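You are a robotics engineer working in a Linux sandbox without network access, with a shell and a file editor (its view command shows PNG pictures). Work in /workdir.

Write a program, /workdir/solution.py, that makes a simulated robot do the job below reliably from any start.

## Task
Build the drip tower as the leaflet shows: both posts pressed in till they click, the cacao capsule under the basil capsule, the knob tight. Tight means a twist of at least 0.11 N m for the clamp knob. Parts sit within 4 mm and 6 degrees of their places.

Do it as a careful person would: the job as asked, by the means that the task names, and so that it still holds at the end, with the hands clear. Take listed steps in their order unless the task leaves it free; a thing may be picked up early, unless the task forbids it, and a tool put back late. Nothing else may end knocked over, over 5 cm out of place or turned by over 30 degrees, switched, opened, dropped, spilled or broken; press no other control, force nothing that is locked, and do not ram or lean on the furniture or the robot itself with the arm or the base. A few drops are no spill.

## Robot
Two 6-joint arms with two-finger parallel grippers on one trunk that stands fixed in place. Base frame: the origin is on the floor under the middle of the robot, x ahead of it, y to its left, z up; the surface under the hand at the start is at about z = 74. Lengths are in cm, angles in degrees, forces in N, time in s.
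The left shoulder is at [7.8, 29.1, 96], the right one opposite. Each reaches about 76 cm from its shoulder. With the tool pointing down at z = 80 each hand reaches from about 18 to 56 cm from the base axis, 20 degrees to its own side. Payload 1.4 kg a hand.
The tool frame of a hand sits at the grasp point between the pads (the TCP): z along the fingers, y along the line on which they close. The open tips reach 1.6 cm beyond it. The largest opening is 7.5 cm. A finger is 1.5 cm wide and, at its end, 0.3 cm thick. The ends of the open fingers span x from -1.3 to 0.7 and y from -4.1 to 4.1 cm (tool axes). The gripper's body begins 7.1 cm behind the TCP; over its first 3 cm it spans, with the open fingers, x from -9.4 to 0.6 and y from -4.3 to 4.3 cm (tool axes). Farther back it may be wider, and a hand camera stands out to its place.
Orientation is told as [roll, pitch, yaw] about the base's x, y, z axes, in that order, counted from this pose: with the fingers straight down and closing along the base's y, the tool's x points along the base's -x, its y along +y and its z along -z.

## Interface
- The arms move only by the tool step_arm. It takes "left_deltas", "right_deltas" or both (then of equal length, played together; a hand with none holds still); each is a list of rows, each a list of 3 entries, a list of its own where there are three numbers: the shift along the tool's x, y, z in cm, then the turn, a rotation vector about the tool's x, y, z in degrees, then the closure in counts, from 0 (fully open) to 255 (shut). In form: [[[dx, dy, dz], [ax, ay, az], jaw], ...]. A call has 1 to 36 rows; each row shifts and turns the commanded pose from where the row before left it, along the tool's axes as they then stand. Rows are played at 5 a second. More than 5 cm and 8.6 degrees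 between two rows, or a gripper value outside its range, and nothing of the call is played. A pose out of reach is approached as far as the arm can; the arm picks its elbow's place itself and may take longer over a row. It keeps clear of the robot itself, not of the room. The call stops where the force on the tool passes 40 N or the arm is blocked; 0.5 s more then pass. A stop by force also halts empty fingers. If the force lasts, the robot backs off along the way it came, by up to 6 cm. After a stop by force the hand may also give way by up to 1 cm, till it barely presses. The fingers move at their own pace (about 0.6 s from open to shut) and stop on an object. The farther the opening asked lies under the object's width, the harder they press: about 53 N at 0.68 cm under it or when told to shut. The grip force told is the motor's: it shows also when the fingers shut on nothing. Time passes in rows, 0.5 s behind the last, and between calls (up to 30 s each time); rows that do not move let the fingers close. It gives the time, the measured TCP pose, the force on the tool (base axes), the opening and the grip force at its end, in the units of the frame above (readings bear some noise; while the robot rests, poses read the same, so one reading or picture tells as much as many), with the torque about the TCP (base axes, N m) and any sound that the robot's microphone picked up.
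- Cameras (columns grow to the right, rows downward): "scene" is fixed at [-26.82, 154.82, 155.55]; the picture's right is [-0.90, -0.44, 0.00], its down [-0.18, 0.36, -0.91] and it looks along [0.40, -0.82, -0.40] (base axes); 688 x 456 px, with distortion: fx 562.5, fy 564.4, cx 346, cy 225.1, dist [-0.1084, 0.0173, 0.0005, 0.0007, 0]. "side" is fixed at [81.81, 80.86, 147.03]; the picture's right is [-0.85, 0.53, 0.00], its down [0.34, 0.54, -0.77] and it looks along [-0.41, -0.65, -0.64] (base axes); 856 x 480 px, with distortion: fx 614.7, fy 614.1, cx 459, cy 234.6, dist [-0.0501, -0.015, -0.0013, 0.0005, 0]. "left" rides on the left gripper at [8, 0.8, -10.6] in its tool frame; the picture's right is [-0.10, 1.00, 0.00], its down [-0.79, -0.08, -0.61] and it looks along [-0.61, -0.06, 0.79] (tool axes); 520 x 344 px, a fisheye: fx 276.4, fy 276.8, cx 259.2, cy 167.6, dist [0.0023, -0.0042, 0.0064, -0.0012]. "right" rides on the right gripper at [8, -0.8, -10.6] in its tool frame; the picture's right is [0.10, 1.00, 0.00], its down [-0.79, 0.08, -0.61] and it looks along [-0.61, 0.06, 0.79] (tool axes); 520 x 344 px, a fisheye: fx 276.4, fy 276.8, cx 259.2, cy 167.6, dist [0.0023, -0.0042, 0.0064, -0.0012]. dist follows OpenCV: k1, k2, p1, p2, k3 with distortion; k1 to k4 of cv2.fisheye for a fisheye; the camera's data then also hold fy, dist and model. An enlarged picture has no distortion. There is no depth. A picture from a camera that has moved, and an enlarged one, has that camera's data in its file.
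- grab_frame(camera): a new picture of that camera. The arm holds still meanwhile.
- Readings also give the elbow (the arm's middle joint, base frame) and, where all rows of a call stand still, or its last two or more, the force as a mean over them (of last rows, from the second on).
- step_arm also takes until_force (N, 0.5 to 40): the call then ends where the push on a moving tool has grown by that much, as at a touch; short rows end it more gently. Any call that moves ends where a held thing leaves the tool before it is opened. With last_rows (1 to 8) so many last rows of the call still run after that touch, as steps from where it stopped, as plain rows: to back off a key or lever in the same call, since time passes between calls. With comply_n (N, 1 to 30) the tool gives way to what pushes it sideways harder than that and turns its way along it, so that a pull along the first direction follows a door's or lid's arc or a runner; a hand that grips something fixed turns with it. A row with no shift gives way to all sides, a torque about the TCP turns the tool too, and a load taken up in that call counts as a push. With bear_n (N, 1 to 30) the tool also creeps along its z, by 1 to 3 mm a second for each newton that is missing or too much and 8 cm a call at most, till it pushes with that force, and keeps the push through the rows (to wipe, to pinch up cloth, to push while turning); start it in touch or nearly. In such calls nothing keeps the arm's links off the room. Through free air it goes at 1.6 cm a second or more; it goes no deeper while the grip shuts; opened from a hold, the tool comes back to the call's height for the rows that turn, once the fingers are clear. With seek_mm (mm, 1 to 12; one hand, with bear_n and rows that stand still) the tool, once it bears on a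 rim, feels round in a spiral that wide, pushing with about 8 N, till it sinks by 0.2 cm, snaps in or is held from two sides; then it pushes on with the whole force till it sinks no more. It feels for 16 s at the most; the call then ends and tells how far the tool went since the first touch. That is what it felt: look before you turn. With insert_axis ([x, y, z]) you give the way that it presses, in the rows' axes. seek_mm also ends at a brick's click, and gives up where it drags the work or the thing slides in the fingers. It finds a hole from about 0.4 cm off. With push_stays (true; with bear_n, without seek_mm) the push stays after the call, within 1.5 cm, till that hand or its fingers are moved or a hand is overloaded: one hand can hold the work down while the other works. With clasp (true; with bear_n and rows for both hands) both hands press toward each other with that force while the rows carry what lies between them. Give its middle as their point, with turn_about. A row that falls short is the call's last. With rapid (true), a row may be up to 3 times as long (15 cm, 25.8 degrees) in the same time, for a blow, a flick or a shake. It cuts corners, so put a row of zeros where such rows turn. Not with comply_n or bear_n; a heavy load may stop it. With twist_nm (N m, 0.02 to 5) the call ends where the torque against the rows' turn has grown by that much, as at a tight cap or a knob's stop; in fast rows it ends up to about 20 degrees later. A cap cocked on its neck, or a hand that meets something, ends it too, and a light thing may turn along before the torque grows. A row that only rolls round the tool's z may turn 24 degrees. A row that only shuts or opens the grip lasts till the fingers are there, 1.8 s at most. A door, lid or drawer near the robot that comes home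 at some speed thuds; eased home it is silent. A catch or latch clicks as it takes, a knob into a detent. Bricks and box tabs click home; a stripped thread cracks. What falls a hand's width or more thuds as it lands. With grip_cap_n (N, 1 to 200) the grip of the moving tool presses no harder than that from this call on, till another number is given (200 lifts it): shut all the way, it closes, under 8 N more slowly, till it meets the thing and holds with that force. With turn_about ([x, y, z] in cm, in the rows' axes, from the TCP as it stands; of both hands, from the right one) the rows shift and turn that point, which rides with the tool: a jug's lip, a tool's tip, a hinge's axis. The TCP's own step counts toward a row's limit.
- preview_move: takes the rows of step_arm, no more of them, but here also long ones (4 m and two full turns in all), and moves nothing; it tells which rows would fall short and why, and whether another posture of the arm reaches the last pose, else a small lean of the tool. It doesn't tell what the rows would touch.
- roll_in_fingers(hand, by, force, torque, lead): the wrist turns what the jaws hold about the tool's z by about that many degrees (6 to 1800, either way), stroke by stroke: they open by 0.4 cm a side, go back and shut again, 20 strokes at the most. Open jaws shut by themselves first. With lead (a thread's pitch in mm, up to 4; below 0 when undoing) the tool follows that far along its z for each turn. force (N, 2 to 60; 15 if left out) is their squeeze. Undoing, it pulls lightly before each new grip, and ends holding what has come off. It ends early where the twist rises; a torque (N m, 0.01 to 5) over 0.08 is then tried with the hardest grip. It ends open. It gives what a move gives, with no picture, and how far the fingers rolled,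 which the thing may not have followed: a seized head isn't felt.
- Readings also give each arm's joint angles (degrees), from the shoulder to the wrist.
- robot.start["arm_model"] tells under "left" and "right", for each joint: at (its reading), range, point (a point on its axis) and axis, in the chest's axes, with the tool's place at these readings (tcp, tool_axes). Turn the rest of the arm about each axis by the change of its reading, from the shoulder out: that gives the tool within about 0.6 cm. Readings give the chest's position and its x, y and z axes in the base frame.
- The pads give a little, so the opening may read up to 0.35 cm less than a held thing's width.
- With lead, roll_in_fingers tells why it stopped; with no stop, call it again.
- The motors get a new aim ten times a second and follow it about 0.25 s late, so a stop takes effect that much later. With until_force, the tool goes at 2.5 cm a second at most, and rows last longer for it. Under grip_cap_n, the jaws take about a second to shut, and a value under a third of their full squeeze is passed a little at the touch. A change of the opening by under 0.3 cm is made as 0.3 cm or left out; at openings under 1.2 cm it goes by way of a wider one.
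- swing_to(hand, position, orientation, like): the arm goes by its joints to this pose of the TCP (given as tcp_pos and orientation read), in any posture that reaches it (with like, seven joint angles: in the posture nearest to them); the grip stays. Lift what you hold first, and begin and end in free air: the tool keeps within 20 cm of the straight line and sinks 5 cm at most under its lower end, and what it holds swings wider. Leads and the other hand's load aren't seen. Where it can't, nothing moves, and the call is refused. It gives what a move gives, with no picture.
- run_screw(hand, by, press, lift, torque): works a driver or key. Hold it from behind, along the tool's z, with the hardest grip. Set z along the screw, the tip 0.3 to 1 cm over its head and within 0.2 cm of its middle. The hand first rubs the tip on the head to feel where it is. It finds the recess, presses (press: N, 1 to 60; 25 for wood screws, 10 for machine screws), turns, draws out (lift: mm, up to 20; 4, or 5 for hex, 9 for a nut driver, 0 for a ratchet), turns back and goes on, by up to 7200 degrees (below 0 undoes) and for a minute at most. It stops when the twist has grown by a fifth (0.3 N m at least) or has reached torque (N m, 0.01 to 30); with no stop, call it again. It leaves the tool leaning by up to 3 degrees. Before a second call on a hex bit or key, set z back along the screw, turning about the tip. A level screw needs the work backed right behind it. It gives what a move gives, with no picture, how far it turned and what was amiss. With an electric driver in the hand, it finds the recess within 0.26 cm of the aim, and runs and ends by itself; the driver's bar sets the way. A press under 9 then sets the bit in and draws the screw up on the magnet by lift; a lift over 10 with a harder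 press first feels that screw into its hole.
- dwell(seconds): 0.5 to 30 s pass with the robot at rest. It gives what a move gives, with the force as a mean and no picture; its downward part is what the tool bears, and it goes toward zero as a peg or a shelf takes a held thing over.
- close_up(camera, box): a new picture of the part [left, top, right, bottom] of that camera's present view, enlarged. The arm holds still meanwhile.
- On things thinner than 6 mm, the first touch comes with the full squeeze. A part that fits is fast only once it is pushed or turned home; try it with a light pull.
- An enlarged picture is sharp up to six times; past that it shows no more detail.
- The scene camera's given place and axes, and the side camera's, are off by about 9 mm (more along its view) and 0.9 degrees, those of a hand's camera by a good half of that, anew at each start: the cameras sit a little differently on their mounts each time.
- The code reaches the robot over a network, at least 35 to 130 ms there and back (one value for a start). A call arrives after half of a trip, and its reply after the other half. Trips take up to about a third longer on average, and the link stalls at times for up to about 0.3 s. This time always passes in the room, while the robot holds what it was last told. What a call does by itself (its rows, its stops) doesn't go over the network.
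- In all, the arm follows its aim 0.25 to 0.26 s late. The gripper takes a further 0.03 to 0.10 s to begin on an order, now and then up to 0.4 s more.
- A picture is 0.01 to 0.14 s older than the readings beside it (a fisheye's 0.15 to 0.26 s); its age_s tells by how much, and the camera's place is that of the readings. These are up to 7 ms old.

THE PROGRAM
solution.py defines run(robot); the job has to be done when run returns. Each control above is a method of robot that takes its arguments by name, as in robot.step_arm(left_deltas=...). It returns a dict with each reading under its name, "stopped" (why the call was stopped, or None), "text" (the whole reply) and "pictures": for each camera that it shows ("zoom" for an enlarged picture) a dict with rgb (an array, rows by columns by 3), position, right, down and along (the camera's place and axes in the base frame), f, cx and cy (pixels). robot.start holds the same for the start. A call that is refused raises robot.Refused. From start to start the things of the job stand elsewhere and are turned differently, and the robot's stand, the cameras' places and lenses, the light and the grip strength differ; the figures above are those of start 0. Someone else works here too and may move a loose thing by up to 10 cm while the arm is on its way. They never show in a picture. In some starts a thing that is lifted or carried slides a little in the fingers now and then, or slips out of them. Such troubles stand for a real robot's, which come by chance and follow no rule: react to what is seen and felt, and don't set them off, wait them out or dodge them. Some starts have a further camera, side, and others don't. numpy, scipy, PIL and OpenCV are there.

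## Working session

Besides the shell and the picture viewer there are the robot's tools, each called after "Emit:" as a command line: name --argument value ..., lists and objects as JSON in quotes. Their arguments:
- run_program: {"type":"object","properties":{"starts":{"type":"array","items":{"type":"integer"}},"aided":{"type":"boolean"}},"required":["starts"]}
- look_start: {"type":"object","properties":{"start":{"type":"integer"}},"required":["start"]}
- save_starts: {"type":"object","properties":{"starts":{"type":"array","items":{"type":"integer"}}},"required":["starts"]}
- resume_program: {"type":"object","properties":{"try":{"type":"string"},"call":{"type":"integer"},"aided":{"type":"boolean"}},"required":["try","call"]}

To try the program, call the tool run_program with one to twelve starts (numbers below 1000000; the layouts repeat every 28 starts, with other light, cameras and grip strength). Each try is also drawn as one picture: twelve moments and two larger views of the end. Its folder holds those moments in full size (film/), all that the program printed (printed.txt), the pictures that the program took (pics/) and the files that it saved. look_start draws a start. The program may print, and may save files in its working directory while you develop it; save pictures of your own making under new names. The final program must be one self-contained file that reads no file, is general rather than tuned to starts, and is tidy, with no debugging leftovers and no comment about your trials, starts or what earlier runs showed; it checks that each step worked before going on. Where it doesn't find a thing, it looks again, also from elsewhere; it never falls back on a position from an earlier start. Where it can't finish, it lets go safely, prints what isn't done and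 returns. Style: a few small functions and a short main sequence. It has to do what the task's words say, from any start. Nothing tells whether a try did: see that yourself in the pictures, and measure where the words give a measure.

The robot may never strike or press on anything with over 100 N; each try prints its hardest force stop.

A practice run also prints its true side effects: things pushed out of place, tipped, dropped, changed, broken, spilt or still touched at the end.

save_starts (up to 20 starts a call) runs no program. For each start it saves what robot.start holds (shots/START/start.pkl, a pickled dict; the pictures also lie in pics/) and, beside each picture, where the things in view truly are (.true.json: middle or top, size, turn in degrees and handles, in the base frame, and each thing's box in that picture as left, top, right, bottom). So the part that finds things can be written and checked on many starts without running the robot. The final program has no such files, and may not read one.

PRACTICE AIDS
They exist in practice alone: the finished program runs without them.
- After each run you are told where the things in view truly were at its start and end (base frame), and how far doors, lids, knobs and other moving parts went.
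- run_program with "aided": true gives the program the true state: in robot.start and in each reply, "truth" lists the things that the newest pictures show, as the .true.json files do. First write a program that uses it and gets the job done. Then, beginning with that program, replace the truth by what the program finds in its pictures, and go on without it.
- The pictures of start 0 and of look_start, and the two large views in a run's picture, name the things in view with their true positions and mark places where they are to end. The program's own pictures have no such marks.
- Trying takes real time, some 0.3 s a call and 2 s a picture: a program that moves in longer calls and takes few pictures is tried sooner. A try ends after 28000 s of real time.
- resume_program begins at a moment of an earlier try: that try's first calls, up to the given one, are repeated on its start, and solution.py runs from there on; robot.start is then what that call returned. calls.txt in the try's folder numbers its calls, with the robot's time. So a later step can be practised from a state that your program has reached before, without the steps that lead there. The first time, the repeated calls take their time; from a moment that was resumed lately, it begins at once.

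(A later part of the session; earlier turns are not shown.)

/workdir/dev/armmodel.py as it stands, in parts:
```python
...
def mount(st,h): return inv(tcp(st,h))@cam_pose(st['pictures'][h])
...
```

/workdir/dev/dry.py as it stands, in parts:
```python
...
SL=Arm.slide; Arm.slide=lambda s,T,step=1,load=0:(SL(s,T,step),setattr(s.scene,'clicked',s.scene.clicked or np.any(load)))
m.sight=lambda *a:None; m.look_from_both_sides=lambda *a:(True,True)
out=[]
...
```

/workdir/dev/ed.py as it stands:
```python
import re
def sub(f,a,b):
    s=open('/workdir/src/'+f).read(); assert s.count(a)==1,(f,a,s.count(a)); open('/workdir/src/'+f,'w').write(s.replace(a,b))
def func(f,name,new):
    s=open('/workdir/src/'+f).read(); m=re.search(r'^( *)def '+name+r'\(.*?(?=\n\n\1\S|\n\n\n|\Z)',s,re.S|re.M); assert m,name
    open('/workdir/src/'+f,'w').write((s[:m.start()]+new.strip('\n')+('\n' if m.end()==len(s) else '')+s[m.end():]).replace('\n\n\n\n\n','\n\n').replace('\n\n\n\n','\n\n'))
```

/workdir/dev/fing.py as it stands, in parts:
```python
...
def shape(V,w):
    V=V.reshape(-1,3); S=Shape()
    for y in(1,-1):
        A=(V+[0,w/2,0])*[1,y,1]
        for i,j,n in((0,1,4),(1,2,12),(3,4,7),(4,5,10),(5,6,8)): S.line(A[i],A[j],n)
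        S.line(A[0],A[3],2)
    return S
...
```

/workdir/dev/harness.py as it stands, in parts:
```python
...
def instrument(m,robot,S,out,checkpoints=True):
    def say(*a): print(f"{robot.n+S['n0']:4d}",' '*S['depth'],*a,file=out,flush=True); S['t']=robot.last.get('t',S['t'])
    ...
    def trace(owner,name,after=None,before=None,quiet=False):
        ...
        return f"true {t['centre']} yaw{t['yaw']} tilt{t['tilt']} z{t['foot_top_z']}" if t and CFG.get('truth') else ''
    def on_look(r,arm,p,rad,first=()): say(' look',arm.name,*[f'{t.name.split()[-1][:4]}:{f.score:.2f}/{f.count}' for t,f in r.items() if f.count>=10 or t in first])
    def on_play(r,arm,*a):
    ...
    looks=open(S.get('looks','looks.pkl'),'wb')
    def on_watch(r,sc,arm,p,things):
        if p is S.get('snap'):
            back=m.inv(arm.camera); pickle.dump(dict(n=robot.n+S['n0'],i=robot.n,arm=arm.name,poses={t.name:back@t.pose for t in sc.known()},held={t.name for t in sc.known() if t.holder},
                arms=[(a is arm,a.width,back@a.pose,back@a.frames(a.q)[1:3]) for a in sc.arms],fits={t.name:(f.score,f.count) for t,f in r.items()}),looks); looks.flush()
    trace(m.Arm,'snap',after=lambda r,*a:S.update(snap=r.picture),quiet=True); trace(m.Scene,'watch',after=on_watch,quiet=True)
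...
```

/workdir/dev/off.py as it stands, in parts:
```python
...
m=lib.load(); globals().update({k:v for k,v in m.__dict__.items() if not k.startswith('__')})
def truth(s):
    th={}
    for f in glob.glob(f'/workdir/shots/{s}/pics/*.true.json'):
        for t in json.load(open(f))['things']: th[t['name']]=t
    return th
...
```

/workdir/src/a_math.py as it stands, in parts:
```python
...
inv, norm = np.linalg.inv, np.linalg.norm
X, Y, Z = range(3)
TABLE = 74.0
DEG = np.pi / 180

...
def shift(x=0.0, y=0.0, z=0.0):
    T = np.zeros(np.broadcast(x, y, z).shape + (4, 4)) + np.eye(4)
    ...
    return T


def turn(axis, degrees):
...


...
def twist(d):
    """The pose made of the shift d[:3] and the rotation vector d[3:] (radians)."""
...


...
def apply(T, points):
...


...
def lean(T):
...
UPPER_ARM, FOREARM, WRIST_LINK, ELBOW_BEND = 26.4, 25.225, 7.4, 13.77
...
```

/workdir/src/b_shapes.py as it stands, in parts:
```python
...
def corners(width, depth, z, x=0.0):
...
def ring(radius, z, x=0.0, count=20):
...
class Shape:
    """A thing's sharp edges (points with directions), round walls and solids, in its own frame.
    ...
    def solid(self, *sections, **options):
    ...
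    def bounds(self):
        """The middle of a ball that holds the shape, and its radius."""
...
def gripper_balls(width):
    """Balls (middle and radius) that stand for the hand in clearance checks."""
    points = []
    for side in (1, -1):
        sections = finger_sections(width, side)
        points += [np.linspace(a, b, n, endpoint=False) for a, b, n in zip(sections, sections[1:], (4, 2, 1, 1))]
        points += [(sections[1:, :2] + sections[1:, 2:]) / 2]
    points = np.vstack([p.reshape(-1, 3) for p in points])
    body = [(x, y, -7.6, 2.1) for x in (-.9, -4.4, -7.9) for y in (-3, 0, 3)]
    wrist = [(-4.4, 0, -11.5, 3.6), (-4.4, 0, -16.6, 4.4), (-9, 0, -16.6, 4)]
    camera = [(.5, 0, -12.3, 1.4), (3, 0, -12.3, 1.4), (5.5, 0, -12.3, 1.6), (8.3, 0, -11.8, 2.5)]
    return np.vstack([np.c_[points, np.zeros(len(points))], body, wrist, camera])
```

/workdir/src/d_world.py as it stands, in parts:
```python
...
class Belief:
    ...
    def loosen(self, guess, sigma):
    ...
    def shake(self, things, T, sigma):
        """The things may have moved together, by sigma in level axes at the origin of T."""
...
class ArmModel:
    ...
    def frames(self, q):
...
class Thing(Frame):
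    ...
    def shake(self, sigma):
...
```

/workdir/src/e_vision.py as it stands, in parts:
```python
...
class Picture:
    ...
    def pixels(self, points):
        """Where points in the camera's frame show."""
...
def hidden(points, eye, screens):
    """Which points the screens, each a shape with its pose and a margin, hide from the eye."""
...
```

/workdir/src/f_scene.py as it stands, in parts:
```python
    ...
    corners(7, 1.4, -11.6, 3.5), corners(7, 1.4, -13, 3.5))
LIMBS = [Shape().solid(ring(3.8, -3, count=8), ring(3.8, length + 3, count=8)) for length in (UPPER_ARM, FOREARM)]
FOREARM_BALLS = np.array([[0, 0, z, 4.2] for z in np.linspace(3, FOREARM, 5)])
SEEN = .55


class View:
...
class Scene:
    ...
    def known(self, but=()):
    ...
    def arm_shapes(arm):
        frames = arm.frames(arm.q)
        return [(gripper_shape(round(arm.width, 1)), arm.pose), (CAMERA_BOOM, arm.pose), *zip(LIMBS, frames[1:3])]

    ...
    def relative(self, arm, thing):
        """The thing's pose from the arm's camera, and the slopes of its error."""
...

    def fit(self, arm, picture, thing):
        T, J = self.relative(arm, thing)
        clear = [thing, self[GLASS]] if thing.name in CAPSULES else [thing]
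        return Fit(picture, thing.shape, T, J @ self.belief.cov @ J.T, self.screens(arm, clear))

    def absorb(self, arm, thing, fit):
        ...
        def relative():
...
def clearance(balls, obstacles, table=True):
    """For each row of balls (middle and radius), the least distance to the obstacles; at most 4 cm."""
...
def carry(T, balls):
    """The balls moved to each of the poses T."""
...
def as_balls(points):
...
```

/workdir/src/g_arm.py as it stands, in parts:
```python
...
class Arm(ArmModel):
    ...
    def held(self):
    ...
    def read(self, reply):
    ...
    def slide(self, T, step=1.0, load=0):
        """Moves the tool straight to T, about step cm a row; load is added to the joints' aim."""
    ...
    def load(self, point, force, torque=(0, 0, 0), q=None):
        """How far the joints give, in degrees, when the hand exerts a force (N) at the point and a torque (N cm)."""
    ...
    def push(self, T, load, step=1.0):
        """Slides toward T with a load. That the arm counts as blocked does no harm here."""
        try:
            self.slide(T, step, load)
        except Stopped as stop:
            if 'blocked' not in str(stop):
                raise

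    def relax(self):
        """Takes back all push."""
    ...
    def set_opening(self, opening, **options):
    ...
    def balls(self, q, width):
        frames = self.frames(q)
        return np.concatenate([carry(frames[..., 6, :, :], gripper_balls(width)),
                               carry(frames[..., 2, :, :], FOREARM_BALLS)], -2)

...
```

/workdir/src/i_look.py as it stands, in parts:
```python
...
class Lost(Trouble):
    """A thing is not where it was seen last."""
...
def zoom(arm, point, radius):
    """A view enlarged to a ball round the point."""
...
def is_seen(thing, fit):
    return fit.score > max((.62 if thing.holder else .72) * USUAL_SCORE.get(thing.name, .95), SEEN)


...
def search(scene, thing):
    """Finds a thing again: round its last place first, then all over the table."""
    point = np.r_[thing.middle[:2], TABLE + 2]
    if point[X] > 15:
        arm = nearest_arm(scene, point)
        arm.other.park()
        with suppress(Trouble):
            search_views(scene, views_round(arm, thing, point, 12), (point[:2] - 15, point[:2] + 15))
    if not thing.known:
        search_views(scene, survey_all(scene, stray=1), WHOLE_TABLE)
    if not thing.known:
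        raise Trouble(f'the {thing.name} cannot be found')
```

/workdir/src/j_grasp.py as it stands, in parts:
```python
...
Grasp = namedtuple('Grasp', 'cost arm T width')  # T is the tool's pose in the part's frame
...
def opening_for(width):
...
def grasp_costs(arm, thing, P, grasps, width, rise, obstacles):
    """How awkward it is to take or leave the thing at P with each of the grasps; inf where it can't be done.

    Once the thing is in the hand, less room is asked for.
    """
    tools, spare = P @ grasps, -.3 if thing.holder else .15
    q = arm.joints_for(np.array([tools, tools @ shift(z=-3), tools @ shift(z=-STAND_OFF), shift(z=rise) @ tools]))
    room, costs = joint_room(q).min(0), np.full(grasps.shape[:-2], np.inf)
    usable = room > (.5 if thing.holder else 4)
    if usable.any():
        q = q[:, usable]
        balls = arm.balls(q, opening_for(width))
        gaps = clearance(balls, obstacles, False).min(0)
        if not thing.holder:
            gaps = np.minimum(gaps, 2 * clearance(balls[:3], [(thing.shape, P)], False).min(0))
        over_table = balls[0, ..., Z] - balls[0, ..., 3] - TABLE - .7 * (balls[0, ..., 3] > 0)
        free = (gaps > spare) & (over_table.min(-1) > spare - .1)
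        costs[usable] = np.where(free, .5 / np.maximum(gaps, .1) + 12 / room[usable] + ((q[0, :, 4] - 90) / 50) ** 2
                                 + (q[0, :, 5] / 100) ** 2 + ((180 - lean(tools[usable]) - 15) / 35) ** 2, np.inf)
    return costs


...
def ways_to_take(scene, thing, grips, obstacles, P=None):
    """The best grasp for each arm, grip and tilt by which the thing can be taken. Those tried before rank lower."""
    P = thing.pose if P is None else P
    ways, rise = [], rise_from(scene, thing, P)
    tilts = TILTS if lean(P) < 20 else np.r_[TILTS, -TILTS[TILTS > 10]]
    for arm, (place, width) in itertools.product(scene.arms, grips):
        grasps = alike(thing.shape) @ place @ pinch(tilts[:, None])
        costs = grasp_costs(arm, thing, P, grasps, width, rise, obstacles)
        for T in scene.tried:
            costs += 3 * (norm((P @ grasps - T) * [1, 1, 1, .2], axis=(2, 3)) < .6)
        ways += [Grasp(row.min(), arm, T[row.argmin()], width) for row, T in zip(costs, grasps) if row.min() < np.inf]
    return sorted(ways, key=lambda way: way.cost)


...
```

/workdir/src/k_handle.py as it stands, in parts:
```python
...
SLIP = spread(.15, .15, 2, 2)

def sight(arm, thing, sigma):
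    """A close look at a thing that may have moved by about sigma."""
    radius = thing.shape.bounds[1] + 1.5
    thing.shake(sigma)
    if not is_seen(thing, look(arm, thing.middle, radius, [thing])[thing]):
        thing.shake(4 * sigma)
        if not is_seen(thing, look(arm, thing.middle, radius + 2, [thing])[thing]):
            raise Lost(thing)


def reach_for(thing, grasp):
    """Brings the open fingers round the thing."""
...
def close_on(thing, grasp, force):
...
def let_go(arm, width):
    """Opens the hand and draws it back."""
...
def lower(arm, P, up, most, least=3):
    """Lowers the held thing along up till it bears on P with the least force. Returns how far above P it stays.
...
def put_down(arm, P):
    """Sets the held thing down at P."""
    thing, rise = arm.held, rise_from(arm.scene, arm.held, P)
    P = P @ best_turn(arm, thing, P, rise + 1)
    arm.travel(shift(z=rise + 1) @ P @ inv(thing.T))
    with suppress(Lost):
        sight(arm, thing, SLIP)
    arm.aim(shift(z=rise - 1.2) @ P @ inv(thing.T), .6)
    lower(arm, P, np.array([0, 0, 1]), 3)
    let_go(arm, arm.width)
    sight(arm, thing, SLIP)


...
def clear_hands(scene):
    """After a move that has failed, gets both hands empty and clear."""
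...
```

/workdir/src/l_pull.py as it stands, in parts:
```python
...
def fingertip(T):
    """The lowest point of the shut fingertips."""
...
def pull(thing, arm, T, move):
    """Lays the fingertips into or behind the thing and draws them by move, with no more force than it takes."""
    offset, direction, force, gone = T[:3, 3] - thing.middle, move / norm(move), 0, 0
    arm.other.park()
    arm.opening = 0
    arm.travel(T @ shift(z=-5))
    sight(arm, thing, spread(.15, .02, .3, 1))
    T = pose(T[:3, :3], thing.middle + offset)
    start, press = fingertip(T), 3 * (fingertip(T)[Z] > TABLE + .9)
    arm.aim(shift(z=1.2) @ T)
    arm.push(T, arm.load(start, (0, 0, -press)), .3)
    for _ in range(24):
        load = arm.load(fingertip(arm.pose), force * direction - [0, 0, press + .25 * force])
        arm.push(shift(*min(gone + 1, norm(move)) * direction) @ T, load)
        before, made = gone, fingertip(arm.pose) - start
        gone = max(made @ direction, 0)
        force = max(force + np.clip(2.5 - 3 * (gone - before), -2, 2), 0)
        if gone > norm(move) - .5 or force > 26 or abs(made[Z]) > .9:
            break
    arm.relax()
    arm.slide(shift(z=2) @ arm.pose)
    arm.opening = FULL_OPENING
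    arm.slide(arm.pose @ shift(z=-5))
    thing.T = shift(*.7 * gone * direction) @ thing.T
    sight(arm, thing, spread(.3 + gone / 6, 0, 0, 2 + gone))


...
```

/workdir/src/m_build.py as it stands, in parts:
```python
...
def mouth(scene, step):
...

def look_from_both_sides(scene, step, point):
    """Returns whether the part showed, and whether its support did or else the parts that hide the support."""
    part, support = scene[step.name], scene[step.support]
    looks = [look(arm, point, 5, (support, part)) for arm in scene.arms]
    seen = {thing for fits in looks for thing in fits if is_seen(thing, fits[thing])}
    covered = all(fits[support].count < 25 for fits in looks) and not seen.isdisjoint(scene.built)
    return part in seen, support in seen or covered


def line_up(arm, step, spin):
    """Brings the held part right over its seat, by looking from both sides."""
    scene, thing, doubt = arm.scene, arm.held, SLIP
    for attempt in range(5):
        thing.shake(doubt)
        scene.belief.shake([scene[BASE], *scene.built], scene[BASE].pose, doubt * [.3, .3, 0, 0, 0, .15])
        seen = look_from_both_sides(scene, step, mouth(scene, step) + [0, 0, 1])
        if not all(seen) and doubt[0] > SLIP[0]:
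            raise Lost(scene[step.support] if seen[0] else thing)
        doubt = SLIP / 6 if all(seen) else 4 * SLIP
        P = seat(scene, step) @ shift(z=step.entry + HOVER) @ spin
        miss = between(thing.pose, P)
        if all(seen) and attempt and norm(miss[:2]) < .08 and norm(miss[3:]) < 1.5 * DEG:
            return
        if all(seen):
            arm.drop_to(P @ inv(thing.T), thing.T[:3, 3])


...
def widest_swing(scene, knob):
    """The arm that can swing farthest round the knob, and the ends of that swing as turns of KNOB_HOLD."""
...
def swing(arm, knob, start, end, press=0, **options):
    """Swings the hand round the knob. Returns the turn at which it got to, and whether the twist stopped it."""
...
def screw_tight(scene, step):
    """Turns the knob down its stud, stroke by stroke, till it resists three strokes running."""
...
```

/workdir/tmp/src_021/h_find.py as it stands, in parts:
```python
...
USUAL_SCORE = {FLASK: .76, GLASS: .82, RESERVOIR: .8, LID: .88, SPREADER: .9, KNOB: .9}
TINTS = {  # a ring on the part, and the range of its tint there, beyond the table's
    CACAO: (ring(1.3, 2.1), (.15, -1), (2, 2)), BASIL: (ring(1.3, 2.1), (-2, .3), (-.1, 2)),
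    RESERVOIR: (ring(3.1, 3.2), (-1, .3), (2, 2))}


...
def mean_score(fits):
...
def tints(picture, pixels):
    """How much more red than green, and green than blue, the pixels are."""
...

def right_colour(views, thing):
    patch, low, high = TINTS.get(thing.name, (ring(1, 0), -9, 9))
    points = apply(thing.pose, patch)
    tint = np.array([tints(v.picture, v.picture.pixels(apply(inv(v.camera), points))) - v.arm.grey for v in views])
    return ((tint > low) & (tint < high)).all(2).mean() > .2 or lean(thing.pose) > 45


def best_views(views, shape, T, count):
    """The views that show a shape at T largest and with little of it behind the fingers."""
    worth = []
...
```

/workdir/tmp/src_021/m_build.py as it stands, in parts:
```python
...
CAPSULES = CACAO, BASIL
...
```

```bash
cd /workdir; for r in 33 37 34; do echo == $r; dev/lg 023_start$r | sed -n '/screw_tight/,/seated clamp/p' | grep -v "push\|drop\|!!" | cut -c1-190; done; grep -n -i "knob\|turned\|went" runs/023_start37/printed.txt | head; ls runs/023_start37 | grep -v ck_
```

```text
== 33
1113 screw_tight clamp knob
1117 look right knob:.78/48 arm:.82/51
1120 look right knob:.76/49 arm:.90/40
1125 swing 44->-76 False [.02 .03 -.09 .06 .29 .24] [-.05, .12, .04] true [44.3, -3.7, 102.1] yaw169.0 tilt0 z[100.8, 103.4]
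1130 swing 44->-76 False [-.03 .01 .04 .11 .49 .41] [.01, -.02, .06] true [44.3, -3.7, 102.1] yaw50.0 tilt0 z[100.8, 103.4]
1135 swing 44->-76 False [.02 .05 -.06 .11 .49 .4] [-.05, .04, .04] true [44.3, -3.7, 102.0] yaw-68.0 tilt0 z[100.7, 103.3]
1140 swing 44->-76 False [.06 .06 -.11 .07 .3 .04] [.03, -.07, .04] true [44.3, -3.7, 102.0] yaw171.0 tilt0 z[100.7, 103.3]
1145 swing 44->-76 False [-.03 .06 -.08 .14 .3 .11] [.02, -.02, .03] true [44.3, -3.7, 101.9] yaw52.0 tilt0 z[100.6, 103.2]
1150 swing 44->-76 False [.16 -.06 -.15 -.09 .38 .01] [.0, -.12, -.04] true [44.3, -3.7, 101.9] yaw-68.0 tilt0 z[100.6, 103.2]
1155 swing 44->-76 False [.04 .05 -.07 .17 .59 .38] [.03, -.03, .07] true [44.3, -3.7, 101.9] yaw172.0 tilt0 z[100.6, 103.2]
1160 swing 44->-76 False [.01 .05 -.08 .04 .38 .43] [.04, -.08, .06] true [44.3, -3.7, 101.8] yaw53.0 tilt0 z[100.5, 103.1]
1165 swing 44->-76 False [.01 .01 -.04 .2 .5 .08] [-.11, .06, .03] true [44.3, -3.7, 101.8] yaw-67.0 tilt0 z[100.5, 103.1]
1170 swing 44->-76 False [.12 -. -.14 -.02 .49 -.02] [-.03, -.09, .01] true [44.3, -3.7, 101.7] yaw173.0 tilt0 z[100.4, 103.0]
1175 swing 44->-76 False [-.02 .06 -.07 .02 .58 .44] [.03, -.06, .03] true [44.3, -3.7, 101.7] yaw54.0 tilt0 z[100.4, 103.0]
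1180 swing 44->-76 False [-.05 .04 -.21 -.06 .77 .38] [.05, -.02, .07] true [44.3, -3.7, 101.6] yaw-65.0 tilt0 z[100.3, 102.9]
1185 swing 44->-76 False [-.03 .04 .02 .04 .28 .62] [.01, .07, .08] true [44.3, -3.7, 101.6] yaw176.0 tilt0 z[100.3, 102.9]
1190 swing 44->-76 False [-.04 .04 -.21 -.12 .67 .32] [-.05, .01, .0] true [44.3, -3.8, 101.6] yaw55.0 tilt0 z[100.3, 102.9]
1195 swing 44->-76 False [-.02 .01 -.18 -.14 .77 .41] [.04, -.06, .02] true [44.3, -3.7, 101.5] yaw-63.0 tilt0 z[100.2, 102.8]
1200 swing 44->-76 False [.03 .02 .04 -.04 .48 .27] [-.02, -.04, .0] true [44.3, -3.8, 101.5] yaw178.0 tilt0 z[100.2, 102.8]
1205 swing 44->-76 False [-.01 .04 -.22 .12 .39 .4] [-.03, .05, .0] true [44.3, -3.7, 101.4] yaw58.0 tilt0 z[100.1, 102.7]
1210 swing 44->-76 False [.1 -.01 .02 -.02 .19 .26] [.01, -.01, .06] true [44.3, -3.7, 101.4] yaw-61.0 tilt0 z[100.1, 102.7]
1215 swing 44->17 True [.22 -.06 -.03 -.03 -.42 -.] [.05, -.1, -.07] true [44.3, -3.7, 101.4] yaw-78.0 tilt0 z[100.1, 102.7]
1220 swing -16->-32 True [-.06 -.04 -.19 -.66 .24 .] [.06, .0, -.09] true [44.3, -3.7, 101.4] yaw-79.0 tilt0 z[100.1, 102.7]
1225 swing -16->-76 False [-.44 .01 -.43 -.45 .94 .85] [.03, -.04, .19] true [44.3, -3.7, 101.4] yaw-79.0 tilt0 z[100.1, 102.7]
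1230 swing 44->35 True [.31 -.05 -.23 -.47 -.51 -.] [.03, -.01, -.05] true [44.3, -3.7, 101.4] yaw-79.0 tilt0 z[100.1, 102.7]
1235 swing -16->-30 True [-. -.01 -.07 -.31 -.1 -.] [.03, -.01, -.1] true [44.3, -3.7, 101.4] yaw-79.0 tilt0 z[100.1, 102.7]
1240 swing -16->-76 False [-.43 . -.43 -.27 1.24 1.06] [.01, -.06, .18] true [44.3, -3.7, 101.4] yaw-80.0 tilt0 z[100.1, 102.7]
1245 swing 44->34 True [.25 -.1 -.05 -.74 -.68 -.] [.04, -.06, -.06] true [44.3, -3.7, 101.4] yaw-80.0 tilt0 z[100.1, 102.7]
1250 swing -16->-57 True [-.21 -.01 -.28 -.26 .85 .] [.05, -.02, -.11] true [44.3, -3.7, 101.4] yaw-81.0 tilt0 z[100.1, 102.7]
1255 swing -16->-31 True [.03 .01 -.14 -.35 .27 .] [-.13, .01, -.03] true [44.3, -3.7, 101.4] yaw-81.0 tilt0 z[100.1, 102.7]
1258 let_go right
1263 look right knob:.77/39 arm:.64/56
1263 seated clamp knob None [.01 -. .04] lean .2 yaw -119.9 z 100.12 true [44.3, -3.7, 101.4] yaw-81.0 tilt0 z[100.1, 102.7]
== 37
 803 screw_tight clamp knob
 807 look right knob:.78/50 arm:.84/49
 810 look right knob:.86/46 arm:.83/41
 815 swing 60->-68 False [.02 .11 -.51 .09 .64 .32] [.02, -.05, .01] true [43.7, -1.5, 102.1] yaw64.0 tilt0 z[100.8, 103.4]
 820 swing 60->-68 False [.07 .1 -.34 .15 .01 .08] [.01, -.07, -.01] true [43.7, -1.5, 102.1] yaw-63.0 tilt0 z[100.8, 103.4]
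 825 swing 60->-68 False [.1 .13 -.33 .14 .02 .17] [-.07, .01, .03] true [43.7, -1.5, 102.0] yaw168.0 tilt0 z[100.7, 103.3]
 830 swing 60->-68 False [.01 .11 -.33 .13 .21 .16] [.06, .09, .06] true [43.6, -1.5, 102.0] yaw40.0 tilt0 z[100.7, 103.3]
 835 swing 60->-68 False [.02 .08 -.45 .11 .43 .24] [.03, .04, .04] true [43.6, -1.5, 101.9] yaw-87.0 tilt0 z[100.6, 103.2]
 840 swing 60->-68 False [.01 .12 -.39 .19 .25 .42] [-.02, -.04, .11] true [43.7, -1.5, 101.9] yaw145.0 tilt0 z[100.6, 103.2]
 845 swing 60->-68 False [.15 .1 -.46 .12 .24 .25] [.04, -.1, -.01] true [43.7, -1.5, 101.8] yaw17.0 tilt0 z[100.5, 103.1]
 850 swing 60->-68 False [.03 .09 -.37 .11 .43 .24] [-.03, -.01, .04] true [43.7, -1.5, 101.8] yaw-111.0 tilt0 z[100.5, 103.1]
 855 swing 60->-68 False [.02 .11 -.36 .1 .45 .43] [-.04, -.08, .03] true [43.7, -1.5, 101.7] yaw121.0 tilt0 z[100.4, 103.0]
 860 swing 60->-68 False [-.02 .1 -.33 .05 .22 .29] [-.03, .01, .05] true [43.7, -1.5, 101.7] yaw-7.0 tilt0 z[100.4, 103.0]
 865 swing 60->-68 False [.07 .12 -.47 .12 .23 .25] [.06, -.03, .09] true [43.6, -1.5, 101.7] yaw-135.0 tilt0 z[100.4, 103.0]
 870 swing 60->-68 False [.01 .1 -.26 .13 .22 .26] [-.05, -.03, .08] true [43.7, -1.5, 101.6] yaw97.0 tilt0 z[100.3, 102.9]
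 875 swing 60->-68 False [.01 .12 -.4 -.01 .29 .03] [.04, .04, .07] true [43.6, -1.5, 101.6] yaw-32.0 tilt0 z[100.3, 102.9]
 880 swing 60->-68 False [.09 .07 -.39 .05 .22 .19] [-.07, -.05, .03] true [43.7, -1.5, 101.5] yaw-160.0 tilt0 z[100.2, 102.8]
 885 swing 60->-68 False [.07 .07 -.22 .25 .45 .27] [-.07, -.05, -.01] true [43.7, -1.5, 101.5] yaw73.0 tilt0 z[100.2, 102.8]
 890 swing 60->-68 False [.02 .1 -.31 .27 .25 .38] [-.07, -.01, .03] true [43.6, -1.5, 101.4] yaw-56.0 tilt0 z[100.1, 102.7]
 895 swing 60->-60 True [.24 .05 -.22 -.16 -.19 -.] [-.02, .05, -.13] true [43.7, -1.5, 101.4] yaw-175.0 tilt0 z[100.1, 102.7]
 900 swing -4->-8 True [-.09 .04 -.17 -.2 .42 .] [.06, -.01, -.15] true [43.7, -1.5, 101.4] yaw-178.0 tilt0 z[100.1, 102.7]
 905 swing -4->-9 True [-.1 .06 -.24 -.44 .22 .] [.01, .02, -.11] true [43.7, -1.5, 101.4] yaw-179.0 tilt0 z[100.1, 102.7]
 908 let_go right
 913 look right knob:.79/38 arm:.65/52
 913 seated clamp knob None [.01 .02 .03] lean .2 yaw -134.8 z 100.13 true [43.7, -1.5, 101.4] yaw-179.0 tilt0 z[100.1, 102.7]
== 34
 800 screw_tight clamp knob
 804 look right knob:.85/50 arm:.85/50
 807 look right knob:.89/47 arm:.88/40
 812 swing 110->-10 False [-.17 .13 -.27 .04 .8 .7] [.03, -.07, .06] true [45.9, -.2, 102.1] yaw40.0 tilt0 z[100.8, 103.4]
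 817 swing 110->-10 False [-.11 .13 -.17 .2 .17 .34] [-.06, .05, .04] true [45.9, -.2, 102.1] yaw-80.0 tilt0 z[100.8, 103.4]
 822 swing 110->-10 False [-.07 .14 -.13 .27 .16 .31] [-.17, .03, .04] true [45.9, -.2, 102.0] yaw161.0 tilt0 z[100.7, 103.3]
 827 swing 110->-10 False [-.04 .12 -.14 .16 .48 .25] [-.03, -.1, .07] true [45.9, -.2, 102.0] yaw41.0 tilt0 z[100.7, 103.3]
 832 swing 110->-10 False [-.15 .18 -.24 .09 .49 .48] [.09, .05, .08] true [45.9, -.2, 101.9] yaw-79.0 tilt0 z[100.6, 103.2]
 837 swing 110->-10 False [-.07 .12 -.13 .15 .37 .26] [.0, -.06, .05] true [45.9, -.2, 101.9] yaw161.0 tilt0 z[100.6, 103.2]
 842 swing 110->-10 False [-.16 .12 -.09 .08 .38 .39] [-.07, .18, .02] true [45.9, -.2, 101.9] yaw42.0 tilt0 z[100.5, 103.2]
 847 swing 110->-10 False [-.16 .16 -.21 .12 .77 .18] [.08, -.1, .05] true [45.9, -.2, 101.8] yaw-79.0 tilt0 z[100.5, 103.1]
 852 swing 110->-10 False [-.05 .12 -.2 .06 .3 .69] [-.08, -.08, .05] true [45.9, -.2, 101.8] yaw162.0 tilt0 z[100.5, 103.1]
 857 swing 110->-10 False [-.04 .08 -.26 .17 .58 .35] [-.13, -.02, .03] true [45.9, -.2, 101.7] yaw43.0 tilt0 z[100.4, 103.0]
 862 swing 110->-10 False [.01 .08 -.09 .36 .25 .17] [-.03, -.1, .01] true [45.9, -.2, 101.7] yaw-78.0 tilt0 z[100.4, 103.0]
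 867 swing 110->-10 False [-.09 .12 -.23 .14 .39 .65] [-.11, .01, .05] true [45.9, -.2, 101.6] yaw164.0 tilt0 z[100.3, 103.0]
 872 swing 110->-10 False [-.04 .09 -.16 .22 .39 .62] [-.14, .04, .01] true [45.9, -.2, 101.6] yaw44.0 tilt0 z[100.3, 102.9]
 877 swing 110->-10 False [-.13 .16 -.13 .36 .25 .27] [.02, .0, .01] true [45.9, -.2, 101.6] yaw-76.0 tilt0 z[100.3, 102.9]
 882 swing 110->-10 False [-.15 .12 -.24 .26 .77 .31] [-.09, .02, -.01] true [45.9, -.2, 101.5] yaw165.0 tilt0 z[100.2, 102.8]
 887 swing 110->-10 False [-.01 .12 -.18 .3 .47 .49] [-.11, -.05, .03] true [45.9, -.2, 101.5] yaw45.0 tilt0 z[100.2, 102.8]
 892 swing 110->-10 False [-.16 .14 -.25 .24 .46 .13] [.02, -.05, .05] true [45.9, -.2, 101.4] yaw-75.0 tilt0 z[100.1, 102.7]
 897 swing 110->-10 False [-.1 .1 -.14 -.04 .7 .44] [-.07, -.1, .03] true [45.9, -.2, 101.4] yaw166.0 tilt0 z[100.1, 102.7]
 902 swing 110->35 True [.42 .08 -.07 -.17 -.81 -.] [-.02, .06, -.13] true [45.9, -.2, 101.4] yaw148.0 tilt0 z[100.1, 102.7]
 907 swing 50->48 True [-.19 .04 -.21 -.11 .65 .] [-.02, -.02, -.2] true [45.9, -.2, 101.4] yaw148.0 tilt0 z[100.1, 102.7]
 912 swing 50->48 True [-.05 .05 -.17 -.41 .29 .] [-.05, -.06, -.13] true [45.9, -.2, 101.4] yaw148.0 tilt0 z[100.1, 102.7]
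 915 let_go right
 920 look right knob:.78/38 arm:.71/55
 920 seated clamp knob None [-.01 .01 -.01] lean 2.2 yaw 165.3 z 100.11 true [45.9, -.2, 101.4] yaw148.0 tilt0 z[100.1, 102.7]
calls.pkl
calls.txt
end.pkl
film
film.png
log.txt
looks.pkl
pics
printed.txt
solution.py
src
```

```bash
cd /workdir/dev; python - <<'E'
from ed import *
# wrist motor
sub('b_shapes.py',"    wrist = [(-4.4, 0, -11.5, 3.6), (-4.4, 0, -16.6, 4.4), (-9, 0, -16.6, 4)]","    wrist = [(-4.4, 0, -11.5, 3.6), (-4.4, 0, -16.6, 4.4)]")
sub('f_scene.py','''LIMBS = [Shape().solid(ring(3.8, -3, count=8), ring(3.8, length + 3, count=8)) for length in (UPPER_ARM, FOREARM)]
FOREARM_BALLS = np.array([[0, 0, z, 4.2] for z in np.linspace(3, FOREARM, 5)])
''','''LIMBS = [Shape().solid(ring(3.8, -3, count=8), ring(3.8, length + 3, count=8)) for length in (UPPER_ARM, FOREARM)]
LIMBS += [Shape().solid(corners(10.5, 6, 2, -2.3), corners(10.5, 6, WRIST_LINK + 3, -2.3))]
FOREARM_BALLS = np.array([[0, 0, z, 4.2] for z in np.linspace(3, FOREARM, 5)])
MOTOR_BALL = np.array([[-4.9, 0, WRIST_LINK, 4.1]])
''')
sub('f_scene.py',"*zip(LIMBS, frames[1:3])]","*zip(LIMBS, frames[1:4])]")
sub('g_arm.py','''                               carry(frames[..., 2, :, :], FOREARM_BALLS)], -2)''','''                               carry(frames[..., 2, :, :], FOREARM_BALLS), carry(frames[..., 3, :, :], MOTOR_BALL)], -2)''')
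# colour of the glass
sub('h_find.py','''TINTS = {  # a ring on the part, and the range of its tint there, beyond the table's
    CACAO: (ring(1.3, 2.1), (.15, -1), (2, 2)), BASIL: (ring(1.3, 2.1), (-2, .3), (-.1, 2)),
    RESERVOIR: (ring(3.1, 3.2), (-1, .3), (2, 2))}
''','''BROWN, GREEN, GOLD = ((.15, -1), (2, 2)), ((-2, .3), (-.1, 2)), ((-1, .3), (2, 2))  # ranges of tint beyond the table's
TINTS = {  # a ring on the part, a tint, and the least and the greatest share of the ring that has it
    CACAO: (ring(1.3, 2.1), BROWN, .2, 1), BASIL: (ring(1.3, 2.1), GREEN, .2, 1),
    RESERVOIR: (ring(3.1, 3.2), GOLD, .2, 1), GLASS: (ring(2.85, 3.7), GOLD, 0, .25)}
''')
func('h_find.py','right_colour','''
def right_colour(views, thing):
    if thing.name not in TINTS or (thing.name in CAPSULES and lean(thing.pose) > 45):
        return True
    patch, (low, high), least, most = TINTS[thing.name]
    points = apply(thing.pose, patch)
    tint = np.array([tints(v.picture, v.picture.pixels(apply(inv(v.camera), points))) - v.arm.grey for v in views])
    return least <= ((tint > low) & (tint < high)).all(2).mean() <= most
''')
sub('i_look.py',"max((.62 if thing.holder else .72) * USUAL_SCORE.get(thing.name, .95), SEEN)","max(.64 * USUAL_SCORE.get(thing.name, .95), SEEN)")
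# several starts
sub('f_scene.py','''    def fit(self, arm, picture, thing):
        T, J = self.relative(arm, thing)
        clear = [thing, self[GLASS]] if thing.name in CAPSULES else [thing]
        return Fit(picture, thing.shape, T, J @ self.belief.cov @ J.T, self.screens(arm, clear))
''','''    def fit(self, arm, picture, thing, tries=0):
        """The thing's fit from where it is expected or, if that is poor, the best of more tries from all over its doubt."""
        T, J = self.relative(arm, thing)
        prior = J @ self.belief.cov @ J.T
        screens = self.screens(arm, [thing, self[GLASS]] if thing.name in CAPSULES else [thing])
        fits = [Fit(picture, thing.shape, T, prior, screens)]
        if tries and fits[0].score < .75:
            offsets = 1.3 * arm.random.multivariate_normal(np.zeros(6), prior, tries, check_valid='ignore')
            fits += [Fit(picture, thing.shape, T @ twist(offset), prior / 3, screens) for offset in offsets]
        return max(fits, key=lambda fit: (fit.score + .04 * (fit is fits[0])) * (fit.count > .6 * fits[0].count))
''')
func('f_scene.py','watch','''
    def watch(self, arm, picture, things, tries=0):
        """Corrects the estimate by those of the things that show where they are expected. Returns their fits."""
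        fits = {}
        for thing in things:
            fits[thing] = fit = self.fit(arm, picture, thing, tries)
            if fit.score > SEEN:
                self.absorb(arm, thing, fit)
        return fits
''')
func('i_look.py','look','''
def look(arm, point, radius, first=(), tries=0):
    """Corrects the estimate by a close look round the point, beginning with the things in first. Returns the fits."""
    scene, picture = arm.scene, zoom(arm, point, radius).picture
    near = [thing for thing in scene.known(first) if norm(thing.middle - point) < radius + thing.shape.bounds[1] + 3]
    for _ in range(2):
        fits = scene.watch(arm, picture, first, tries) | scene.watch(arm, picture, near)
        if mean_score(fits.values()) > SEEN:
            break
        scene.belief.loosen(arm.wobble, 4 * arm.WOBBLE)
    return fits
''')
func('k_handle.py','sight','''
def sight(arm, thing, sigma):
    """A close look at a thing that may have moved by about sigma, and a wider one if it is not there nor hidden."""
    for wider, tries in ((0, 0), (1, 24)):
        thing.shake(sigma * (1 + 3 * wider))
        fit = look(arm, thing.middle, thing.shape.bounds[1] + 1.5 + 2 * wider, [thing], tries)[thing]
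        if is_seen(thing, fit) or fit.count < 10:
            return
    raise Lost(thing)
''')
sub('m_build.py','def look_from_both_sides(scene, step, point):','def look_from_both_sides(scene, step, point, tries=0):')
sub('m_build.py','look(arm, point, 5, (support, part))','look(arm, point, 5, (support, part), tries)')
sub('m_build.py',"mouth(scene, step) + [0, 0, 1])","mouth(scene, step) + [0, 0, 1], 24 * (doubt[0] > SLIP[0]))")
# grasps from which the thing shows
sub('j_grasp.py','''        if not thing.holder:
            gaps = np.minimum(gaps, 2 * clearance(balls[:3], [(thing.shape, P)], False).min(0))
''','''        if not thing.holder:
            gaps = np.minimum(gaps, 2 * clearance(balls[:3], [(thing.shape, P)], False).min(0))
        eyes = (tools[usable] @ shift(z=-2) @ arm.mount.T)[:, :3, 3]
        blind = hidden(eyes, P[:3, 3], [(shape, T, -.3) for shape, T in obstacles if clearance(as_balls(P[None, :3, 3]), [(shape, T)], False) > 1])
''')
sub('j_grasp.py',"np.where(free, .5 / np.maximum(gaps, .1) + 12","np.where(free, 1.5 * blind + .5 / np.maximum(gaps, .1) + 12")
# pull
sub('g_arm.py','''        """Slides toward T with a load. That the arm counts as blocked does no harm here."""
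        try:
            self.slide(T, step, load)
        except Stopped as stop:
            if 'blocked' not in str(stop):
                raise
''','''        """Slides toward T with a load. Returns False if the robot has taken the arm for blocked and eased off."""
        try:
            self.slide(T, step, load)
        except Stopped as stop:
            if 'blocked' not in str(stop):
                raise
            return False
        return True
''')
sub('l_pull.py','''        load = arm.load(fingertip(arm.pose), force * direction - [0, 0, press + .25 * force])
        arm.push(shift(*min(gone + 1, norm(move)) * direction) @ T, load)
        before, made = gone, fingertip(arm.pose) - start
        gone = max(made @ direction, 0)
        force = max(force + np.clip(2.5 - 3 * (gone - before), -2, 2), 0)
        if gone > norm(move) - .5 or force > 26 or abs(made[Z]) > .9:
            break
''','''        load = arm.load(fingertip(arm.pose), force * direction - [0, 0, press + .3 * force])
        steady = arm.push(shift(*min(gone + 1, norm(move)) * direction) @ T, load, 1.5)
        before, made = gone, fingertip(arm.pose) - start
        gone = max(made @ direction, gone)
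        force = max(force + np.clip(2.5 - 3 * (gone - before), -2, 2), 0)
        if gone > norm(move) - .5 or force > 32 or abs(made[Z]) > (.9 if steady else 2):
            break
''')
sub('z_main.py','''    with suppress(Trouble):
        clear_hands(scene)
    for arm in scene.arms:
        with suppress(Trouble):
''','''    with suppress(Trouble):
        clear_hands(scene)
    for arm in scene.arms:
        with suppress(Trouble):
            if arm.held:
                lower(arm, shift(z=TABLE - apply(arm.held.pose, arm.held.shape.skin)[:, Z].min()) @ arm.held.pose, UP, 3)
        with suppress(Trouble):
            if not arm.opening:
                let_go(arm, arm.width)
''')
sub('k_handle.py',"lower(arm, P, np.array([0, 0, 1]), 3)","lower(arm, P, UP, 3)")
sub('a_math.py',"TABLE = 74.0\n","UP = np.array([0, 0, 1.0])\nTABLE = 74.0\n")
E
grep -n "on_watch\|def on_look" harness.py; sed -i 's/def on_watch(r,sc,arm,p,things):/def on_watch(r,sc,arm,p,things,tries=0):/; s/def on_look(r,arm,p,rad,first=()):/def on_look(r,arm,p,rad,first=(),tries=0):/; s/back@a.frames(a.q)\[1:3\]/back@a.frames(a.q)[1:4]/' harness.py
sed -i 's/^m.sight=lambda \*a:None; m.look_from_both_sides=lambda \*a:(True,True)/m.sight=lambda *a:None; m.look_from_both_sides=lambda *a:(True,True)/' dry.py; tail -22 ../src/z_main.py
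```

```text
51:    def on_look(r,arm,p,rad,first=()): say(' look',arm.name,*[f'{t.name.split()[-1][:4]}:{f.score:.2f}/{f.count}' for t,f in r.items() if f.count>=10 or t in first])
73:    def on_watch(r,sc,arm,p,things):
77:    trace(m.Arm,'snap',after=lambda r,*a:S.update(snap=r.picture),quiet=True); trace(m.Scene,'watch',after=on_watch,quiet=True)
    with suppress(Trouble):
        clear_hands(scene)
    for arm in scene.arms:
        with suppress(Trouble):
            if arm.held:
                lower(arm, shift(z=TABLE - apply(arm.held.pose, arm.held.shape.skin)[:, Z].min()) @ arm.held.pose, UP, 3)
        with suppress(Trouble):
            if not arm.opening:
                let_go(arm, arm.width)
            arm.park()


def run(robot):
    scene = Scene()
    for name in ('left', 'right'):
        Arm(robot, scene, name)
    try:
        explore(scene)
        build(scene)
    except Trouble as trouble:
        print(f'Giving up, as {trouble}. Not done:', ', '.join(step.name for step in LEAFLET[len(scene.built):]))
    withdraw(scene)
```

```bash
cd /workdir/dev; python - <<'E'
from ed import *
sub('j_grasp.py','''        eyes = (tools[usable] @ shift(z=-2) @ arm.mount.T)[:, :3, 3]
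        blind = hidden(eyes, P[:3, 3], [(shape, T, -.3) for shape, T in obstacles if clearance(as_balls(P[None, :3, 3]), [(shape, T)], False) > 1])
''','')
sub('j_grasp.py',"np.where(free, 1.5 * blind + .5 / np.maximum(gaps, .1) + 12","np.where(free, .5 / np.maximum(gaps, .1) + 12")
sub('j_grasp.py','''        for T in scene.tried:
''','''        eyes = (P @ grasps @ shift(z=-2.5) @ arm.mount.T)[costs < np.inf, :3, 3]
        costs[costs < np.inf] += 1.5 * hidden(eyes, apply(P, thing.shape.bounds[0]), [(*entry, 0) for entry in obstacles])
        for T in scene.tried:
''')
sub('j_grasp.py',"by which the thing can be taken. Those tried before rank lower.\"\"\"","by which the thing can be taken.\n\n    Those that hide it from the camera, or were tried before, rank lower.\n    \"\"\"")
s=open('harness.py').read()
s=s.replace("trace(m.Scene,'watch',after=on_watch,quiet=True)","trace(m,'look',after=lambda r,arm,*a:on_watch(r,arm.scene,arm,S['snap'],0),quiet=True)")
open('harness.py','w').write(s)
E
cat > x_knob.py <<'E'
import re
step=LEAFLET[len(sc.built)]; say('step',step.name)
screw_tight(sc,step)
knob=sc[KNOB]; arm,low,high=widest_swing(sc,knob); mid=(low+high)/2
grasp=Grasp(0,arm,turn(Z,mid)@KNOB_HOLD,KNOB_WIDTH); reach_for(knob,grasp); angle=mid
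for grip_n,tw in [(20,.15),(25,.2),(25,.2),(30,.25),(40,.3),(60,.4),(60,.5),(60,.7),(60,1.0)]:
    start,_=swing(arm,knob,angle,mid+20); close_on(knob,grasp,grip_n); b=robot.truth[KNOB]['yaw']; bb=robot.truth[BASE]['yaw']
    angle,stopped=swing(arm,knob,start,mid-30,3,twist_nm=tw); mom=robot.last[arm.name+'_moment']
    arm.relax(); arm.set_opening(opening_for(KNOB_WIDTH))
    say('TEST',grip_n,tw,'hand',round(start-angle),stopped,'knob',b,'->',robot.truth[KNOB]['yaw'],robot.truth[KNOB]['centre'],'base',bb,robot.truth[BASE]['yaw'],mom)
swing(arm,knob,angle,mid); let_go(arm,KNOB_WIDTH)
E
echo '{"truth":1,"extra":"x_knob.py"}' > cfg.json; ls ../runs/023_start37 | grep "ck_80"; export OMP_NUM_THREADS=1 OPENBLAS_NUM_THREADS=1; (python dry.py 0 1 2 3 4 5 6 7 8 9 > /tmp/d1 2>&1 &  python dry.py 10 11 12 13 14 15 16 17 18 19 > /tmp/d2 2>&1; wait); cat /tmp/d1 /tmp/d2 | cut -c1-420
```

```text
ck_803_1165.7.pkl
0 14s small:r15(1) >(48,-29) large:r20(4) >(45,-44) drag:l10x24 flask:l20(1) funne:l25(1) long:r40(3) small:r20(2) short:r35(3) glass:l25(2) filte:l50(5) cacao:r20(2) basil:l25(2) sprea:l25(2) large:r30(3) knob:r35(2) reser:l30(2) lid:l35(3) needl:r40(4)
1 13s small:r15(1) >(42,-38) large:r15(2) >(51,-17) drag:l10x15 flask:l20(1) funne:l50(4) long:r35(2) small:r20(2) short:r40(3) glass:l25(2) filte:l25(2) cacao:r20(2) basil:r25(2) sprea:l25(2) large:r30(3) knob:l40(2) reser:l30(2) lid:l35(3) needl:r45(4)
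2 15s small:r15(1) >(42,-26) drag:r25x24 flask:l20(1) funne:l25(1) long:r50(4) small:r20(2) short:r50(4) glass:l45(4) filte:l25(2) cacao:r20(2) basil:r20(2) sprea:l25(2) large:r35(7) >(48,-20) large:r30(3) knob:r35(2) reser:l30(2) lid:l35(2) needl:r50(4)
3 15s sprea:r20(1) >(37,-20) drag:r10x18 flask:r25(1) funne:l20(1) long:r20(2) small:r10(7) short:r30(2) glass:l30(2) filte:l30(2) cacao:l25(2) basil:l25(2) sprea:r20(2) large:r5(4) >(48,-44) large:r35(3) knob:l40(3) reser:l30(2) lid:l30(3) needl:r40(4)
4 18s small:r10(2) >(45,-41) drag:l15x19 flask:l20(1) funne:l20(1) long:r55(5) small:r20(2) short:r50(4) glass:l35(2) filte:l25(2) cacao:r20(2) basil:r25(2) sprea:r20(2) large:r30(2) knob:l45(3) reser:l30(2) lid:r35(2) needl:r45(4)
5 13s drag:l15x23 flask:l15(1) funne:l20(1) long:r50(4) small:l40(4) short:r35(3) glass:l35(2) filte:l25(2) cacao:r25(2) basil:r25(2) sprea:l25(2) large:r15(2) >(48,-20) large:r35(3) knob:r35(2) reser:l40(2) lid:l35(2) needl:r40(4)
6 21s knob:r15(1) >(43,-38) flask:r15(1) >(34,-44) drag:l10x17 flask:r15(1) funne:l20(1) long:r20(2) small:r15(5) short:r30(2) glass:l30(2) filte:l25(2) cacao:r30(4) basil:r25(2) sprea:l20(2) large:r35(3) knob:r35(2) reser:l30(2) lid:r35(2) needl:r40(4)
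7 23s basil:r10(1) >(34,-20) small:l10(5) >(45,43) PULL:base:l40[-5.8  1.6] PULL:base:l30[-5.8  1.6] PULL:base:l25[-5.8  1.6] drag:l30x4 drag:r35x30 flask:l15(1) funne:l20(1) long:r45(3) small:l25(2) short:r35(3) glass:l45(3) filte:l30(2) cacao:r20(2) basil:r20(2) sprea:l25(2) large:r30(3) knob:r35(2) reser:l30(2) lid:l35(3) needl:r40(4)
8 15s small:r10(2) >(42,-17) filte:l20(1) >(43,40) drag:r20x19 flask:r20(1) funne:l30(2) long:r30(2) small:r20(2) short:r30(2) glass:l25(2) filte:l25(2) cacao:r40(3) basil:r20(2) sprea:l25(2) large:r30(3) knob:r35(2) reser:l35(2) lid:l35(3) needl:r40(4)
9 18s basil:r20(1) >(43,-20) drag:l5x19 flask:l10(2) funne:l20(1) long:r40(4) small:r10(2) >(48,-35) small:r20(2) short:r30(3) glass:l25(2) filte:l25(2) cacao:r20(2) basil:r20(2) sprea:l20(2) large:l35(7) >(45,39) large:l35(4) knob:r35(2) reser:l30(2) lid:l35(2) needl:r40(4)
10 18s flask:l15(1) >(34,16) PULL:base:l30[-6.  0.] drag:l40x4 PULL:base:l20[-5.8  1.6] small:r15(2) >(45,-23) drag:r40x26 drag:l15x14 flask:l15(1) funne:l25(1) long:r60(6) small:r20(2) short:r50(4) glass:l30(2) filte:l25(2) cacao:r25(2) basil:r20(2) sprea:l25(2) large:r30(6) knob:r35(2) reser:l30(2) lid:l50(8) needl:r45(4)
11 19s sprea:r15(1) >(43,-32) small:r10(2) >(45,-44) drag:l20x18 drag:l10x12 flask:l15(1) funne:l35(2) long:r35(2) small:r25(2) short:r30(2) glass:l25(2) filte:l40(3) cacao:r20(2) basil:r25(2) sprea:r20(2) PULL:arm:l50[-3.   5.2] knob:r20(1) >(43,-17) large:r45(8) >(48,-29) large:r35(3) knob:r35(2) reser:l30(2) lid:l35(3) needl:r40(4)
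12 15s flask:l15(1) >(43,43) large:r10(3) >(48,-38) drag:l10x29 flask:l20(1) funne:l25(1) long:r35(3) small:l20(3) short:r35(3) glass:l30(2) filte:l25(2) cacao:r20(2) basil:r20(2) sprea:l20(2) large:r35(3) knob:r35(2) reser:l30(2) lid:r45(4) needl:r40(4)
13 16s filte:l20(1) >(40,46) drag:l10x22 flask:l15(1) funne:l40(3) long:r30(2) small:r20(2) short:r30(2) glass:l50(4) filte:l25(2) cacao:r25(2) basil:r45(4) sprea:l25(2) large:r30(3) knob:r35(2) reser:l50(6) lid:r35(2) needl:r40(4)
14 17s large:r5(2) >(45,-38) drag:r20x20 flask:l20(1) funne:l20(1) long:r25(2) small:r5(3) >(45,-17) small:r20(2) short:r30(2) glass:l20(2) filte:l30(2) cacao:r20(2) basil:r20(3) sprea:l20(5) large:r30(3) knob:r35(2) reser:l40(2) lid:r35(2) needl:r40(4)
15 14s lid:l15(1) >(40,22) drag:l10x25 flask:l10(1) funne:l20(1) long:r50(4) small:l25(2) short:r45(4) glass:l40(2) filte:l40(3) cacao:r25(2) basil:r20(2) sprea:l20(2) large:r40(5) knob:r35(3) reser:l30(2) lid:l35(3) needl:r45(4)
16 17s small:r20(2) >(45,-20) large:r15(2) >(57,-32) drag:l10x26 drag:r10x9 flask:r20(1) funne:l20(1) long:r30(2) small:r20(2) short:r30(2) glass:l30(2) filte:l20(3) cacao:l35(3) basil:r20(2) sprea:l25(2) large:r30(3) knob:l40(2) reser:l30(2) lid:l35(4) needl:r40(3)
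17 14s drag:r10x24 flask:r20(1) funne:l25(1) long:r35(2) small:r20(3) short:r30(2) glass:l35(2) filte:l25(2) cacao:r25(2) basil:r20(2) sprea:l25(2) large:r10(2) >(48,-20) large:r35(3) knob:r35(3) reser:l30(2) lid:r35(3) needl:r40(4)
18 17s cacao:l15(1) >(40,13) drag:r15x21 flask:l20(1) funne:l40(2) long:r35(3) small:r15(4) short:r30(2) glass:l50(3) filte:r25(2) cacao:l25(2) basil:r20(2) sprea:l20(2) large:r30(5) knob:l35(2) reser:l30(2) lid:l35(2) needl:r40(4)
19 24s drag:l15x20 drag:r10x6 flask:l20(1) funne:l25(1) long:r40(3) small:r20(2) short:r30(2) glass:r30(2) filte:l25(2) cacao:r20(2) basil:r30(3) PULL:spreader:l50[-2.  0.] PULL:spreader:l45[-1.4  1.4] PULL:spreader:l45[-1.9 -0.5] PULL:spreader:l55[-6.3  0. ] PULL:spreader:l30[-1.9 -0.5] sprea:l35(4) large:r45(5) knob:l40(2) reser:l40(3) lid:l35(2) needl:r40(3)
```

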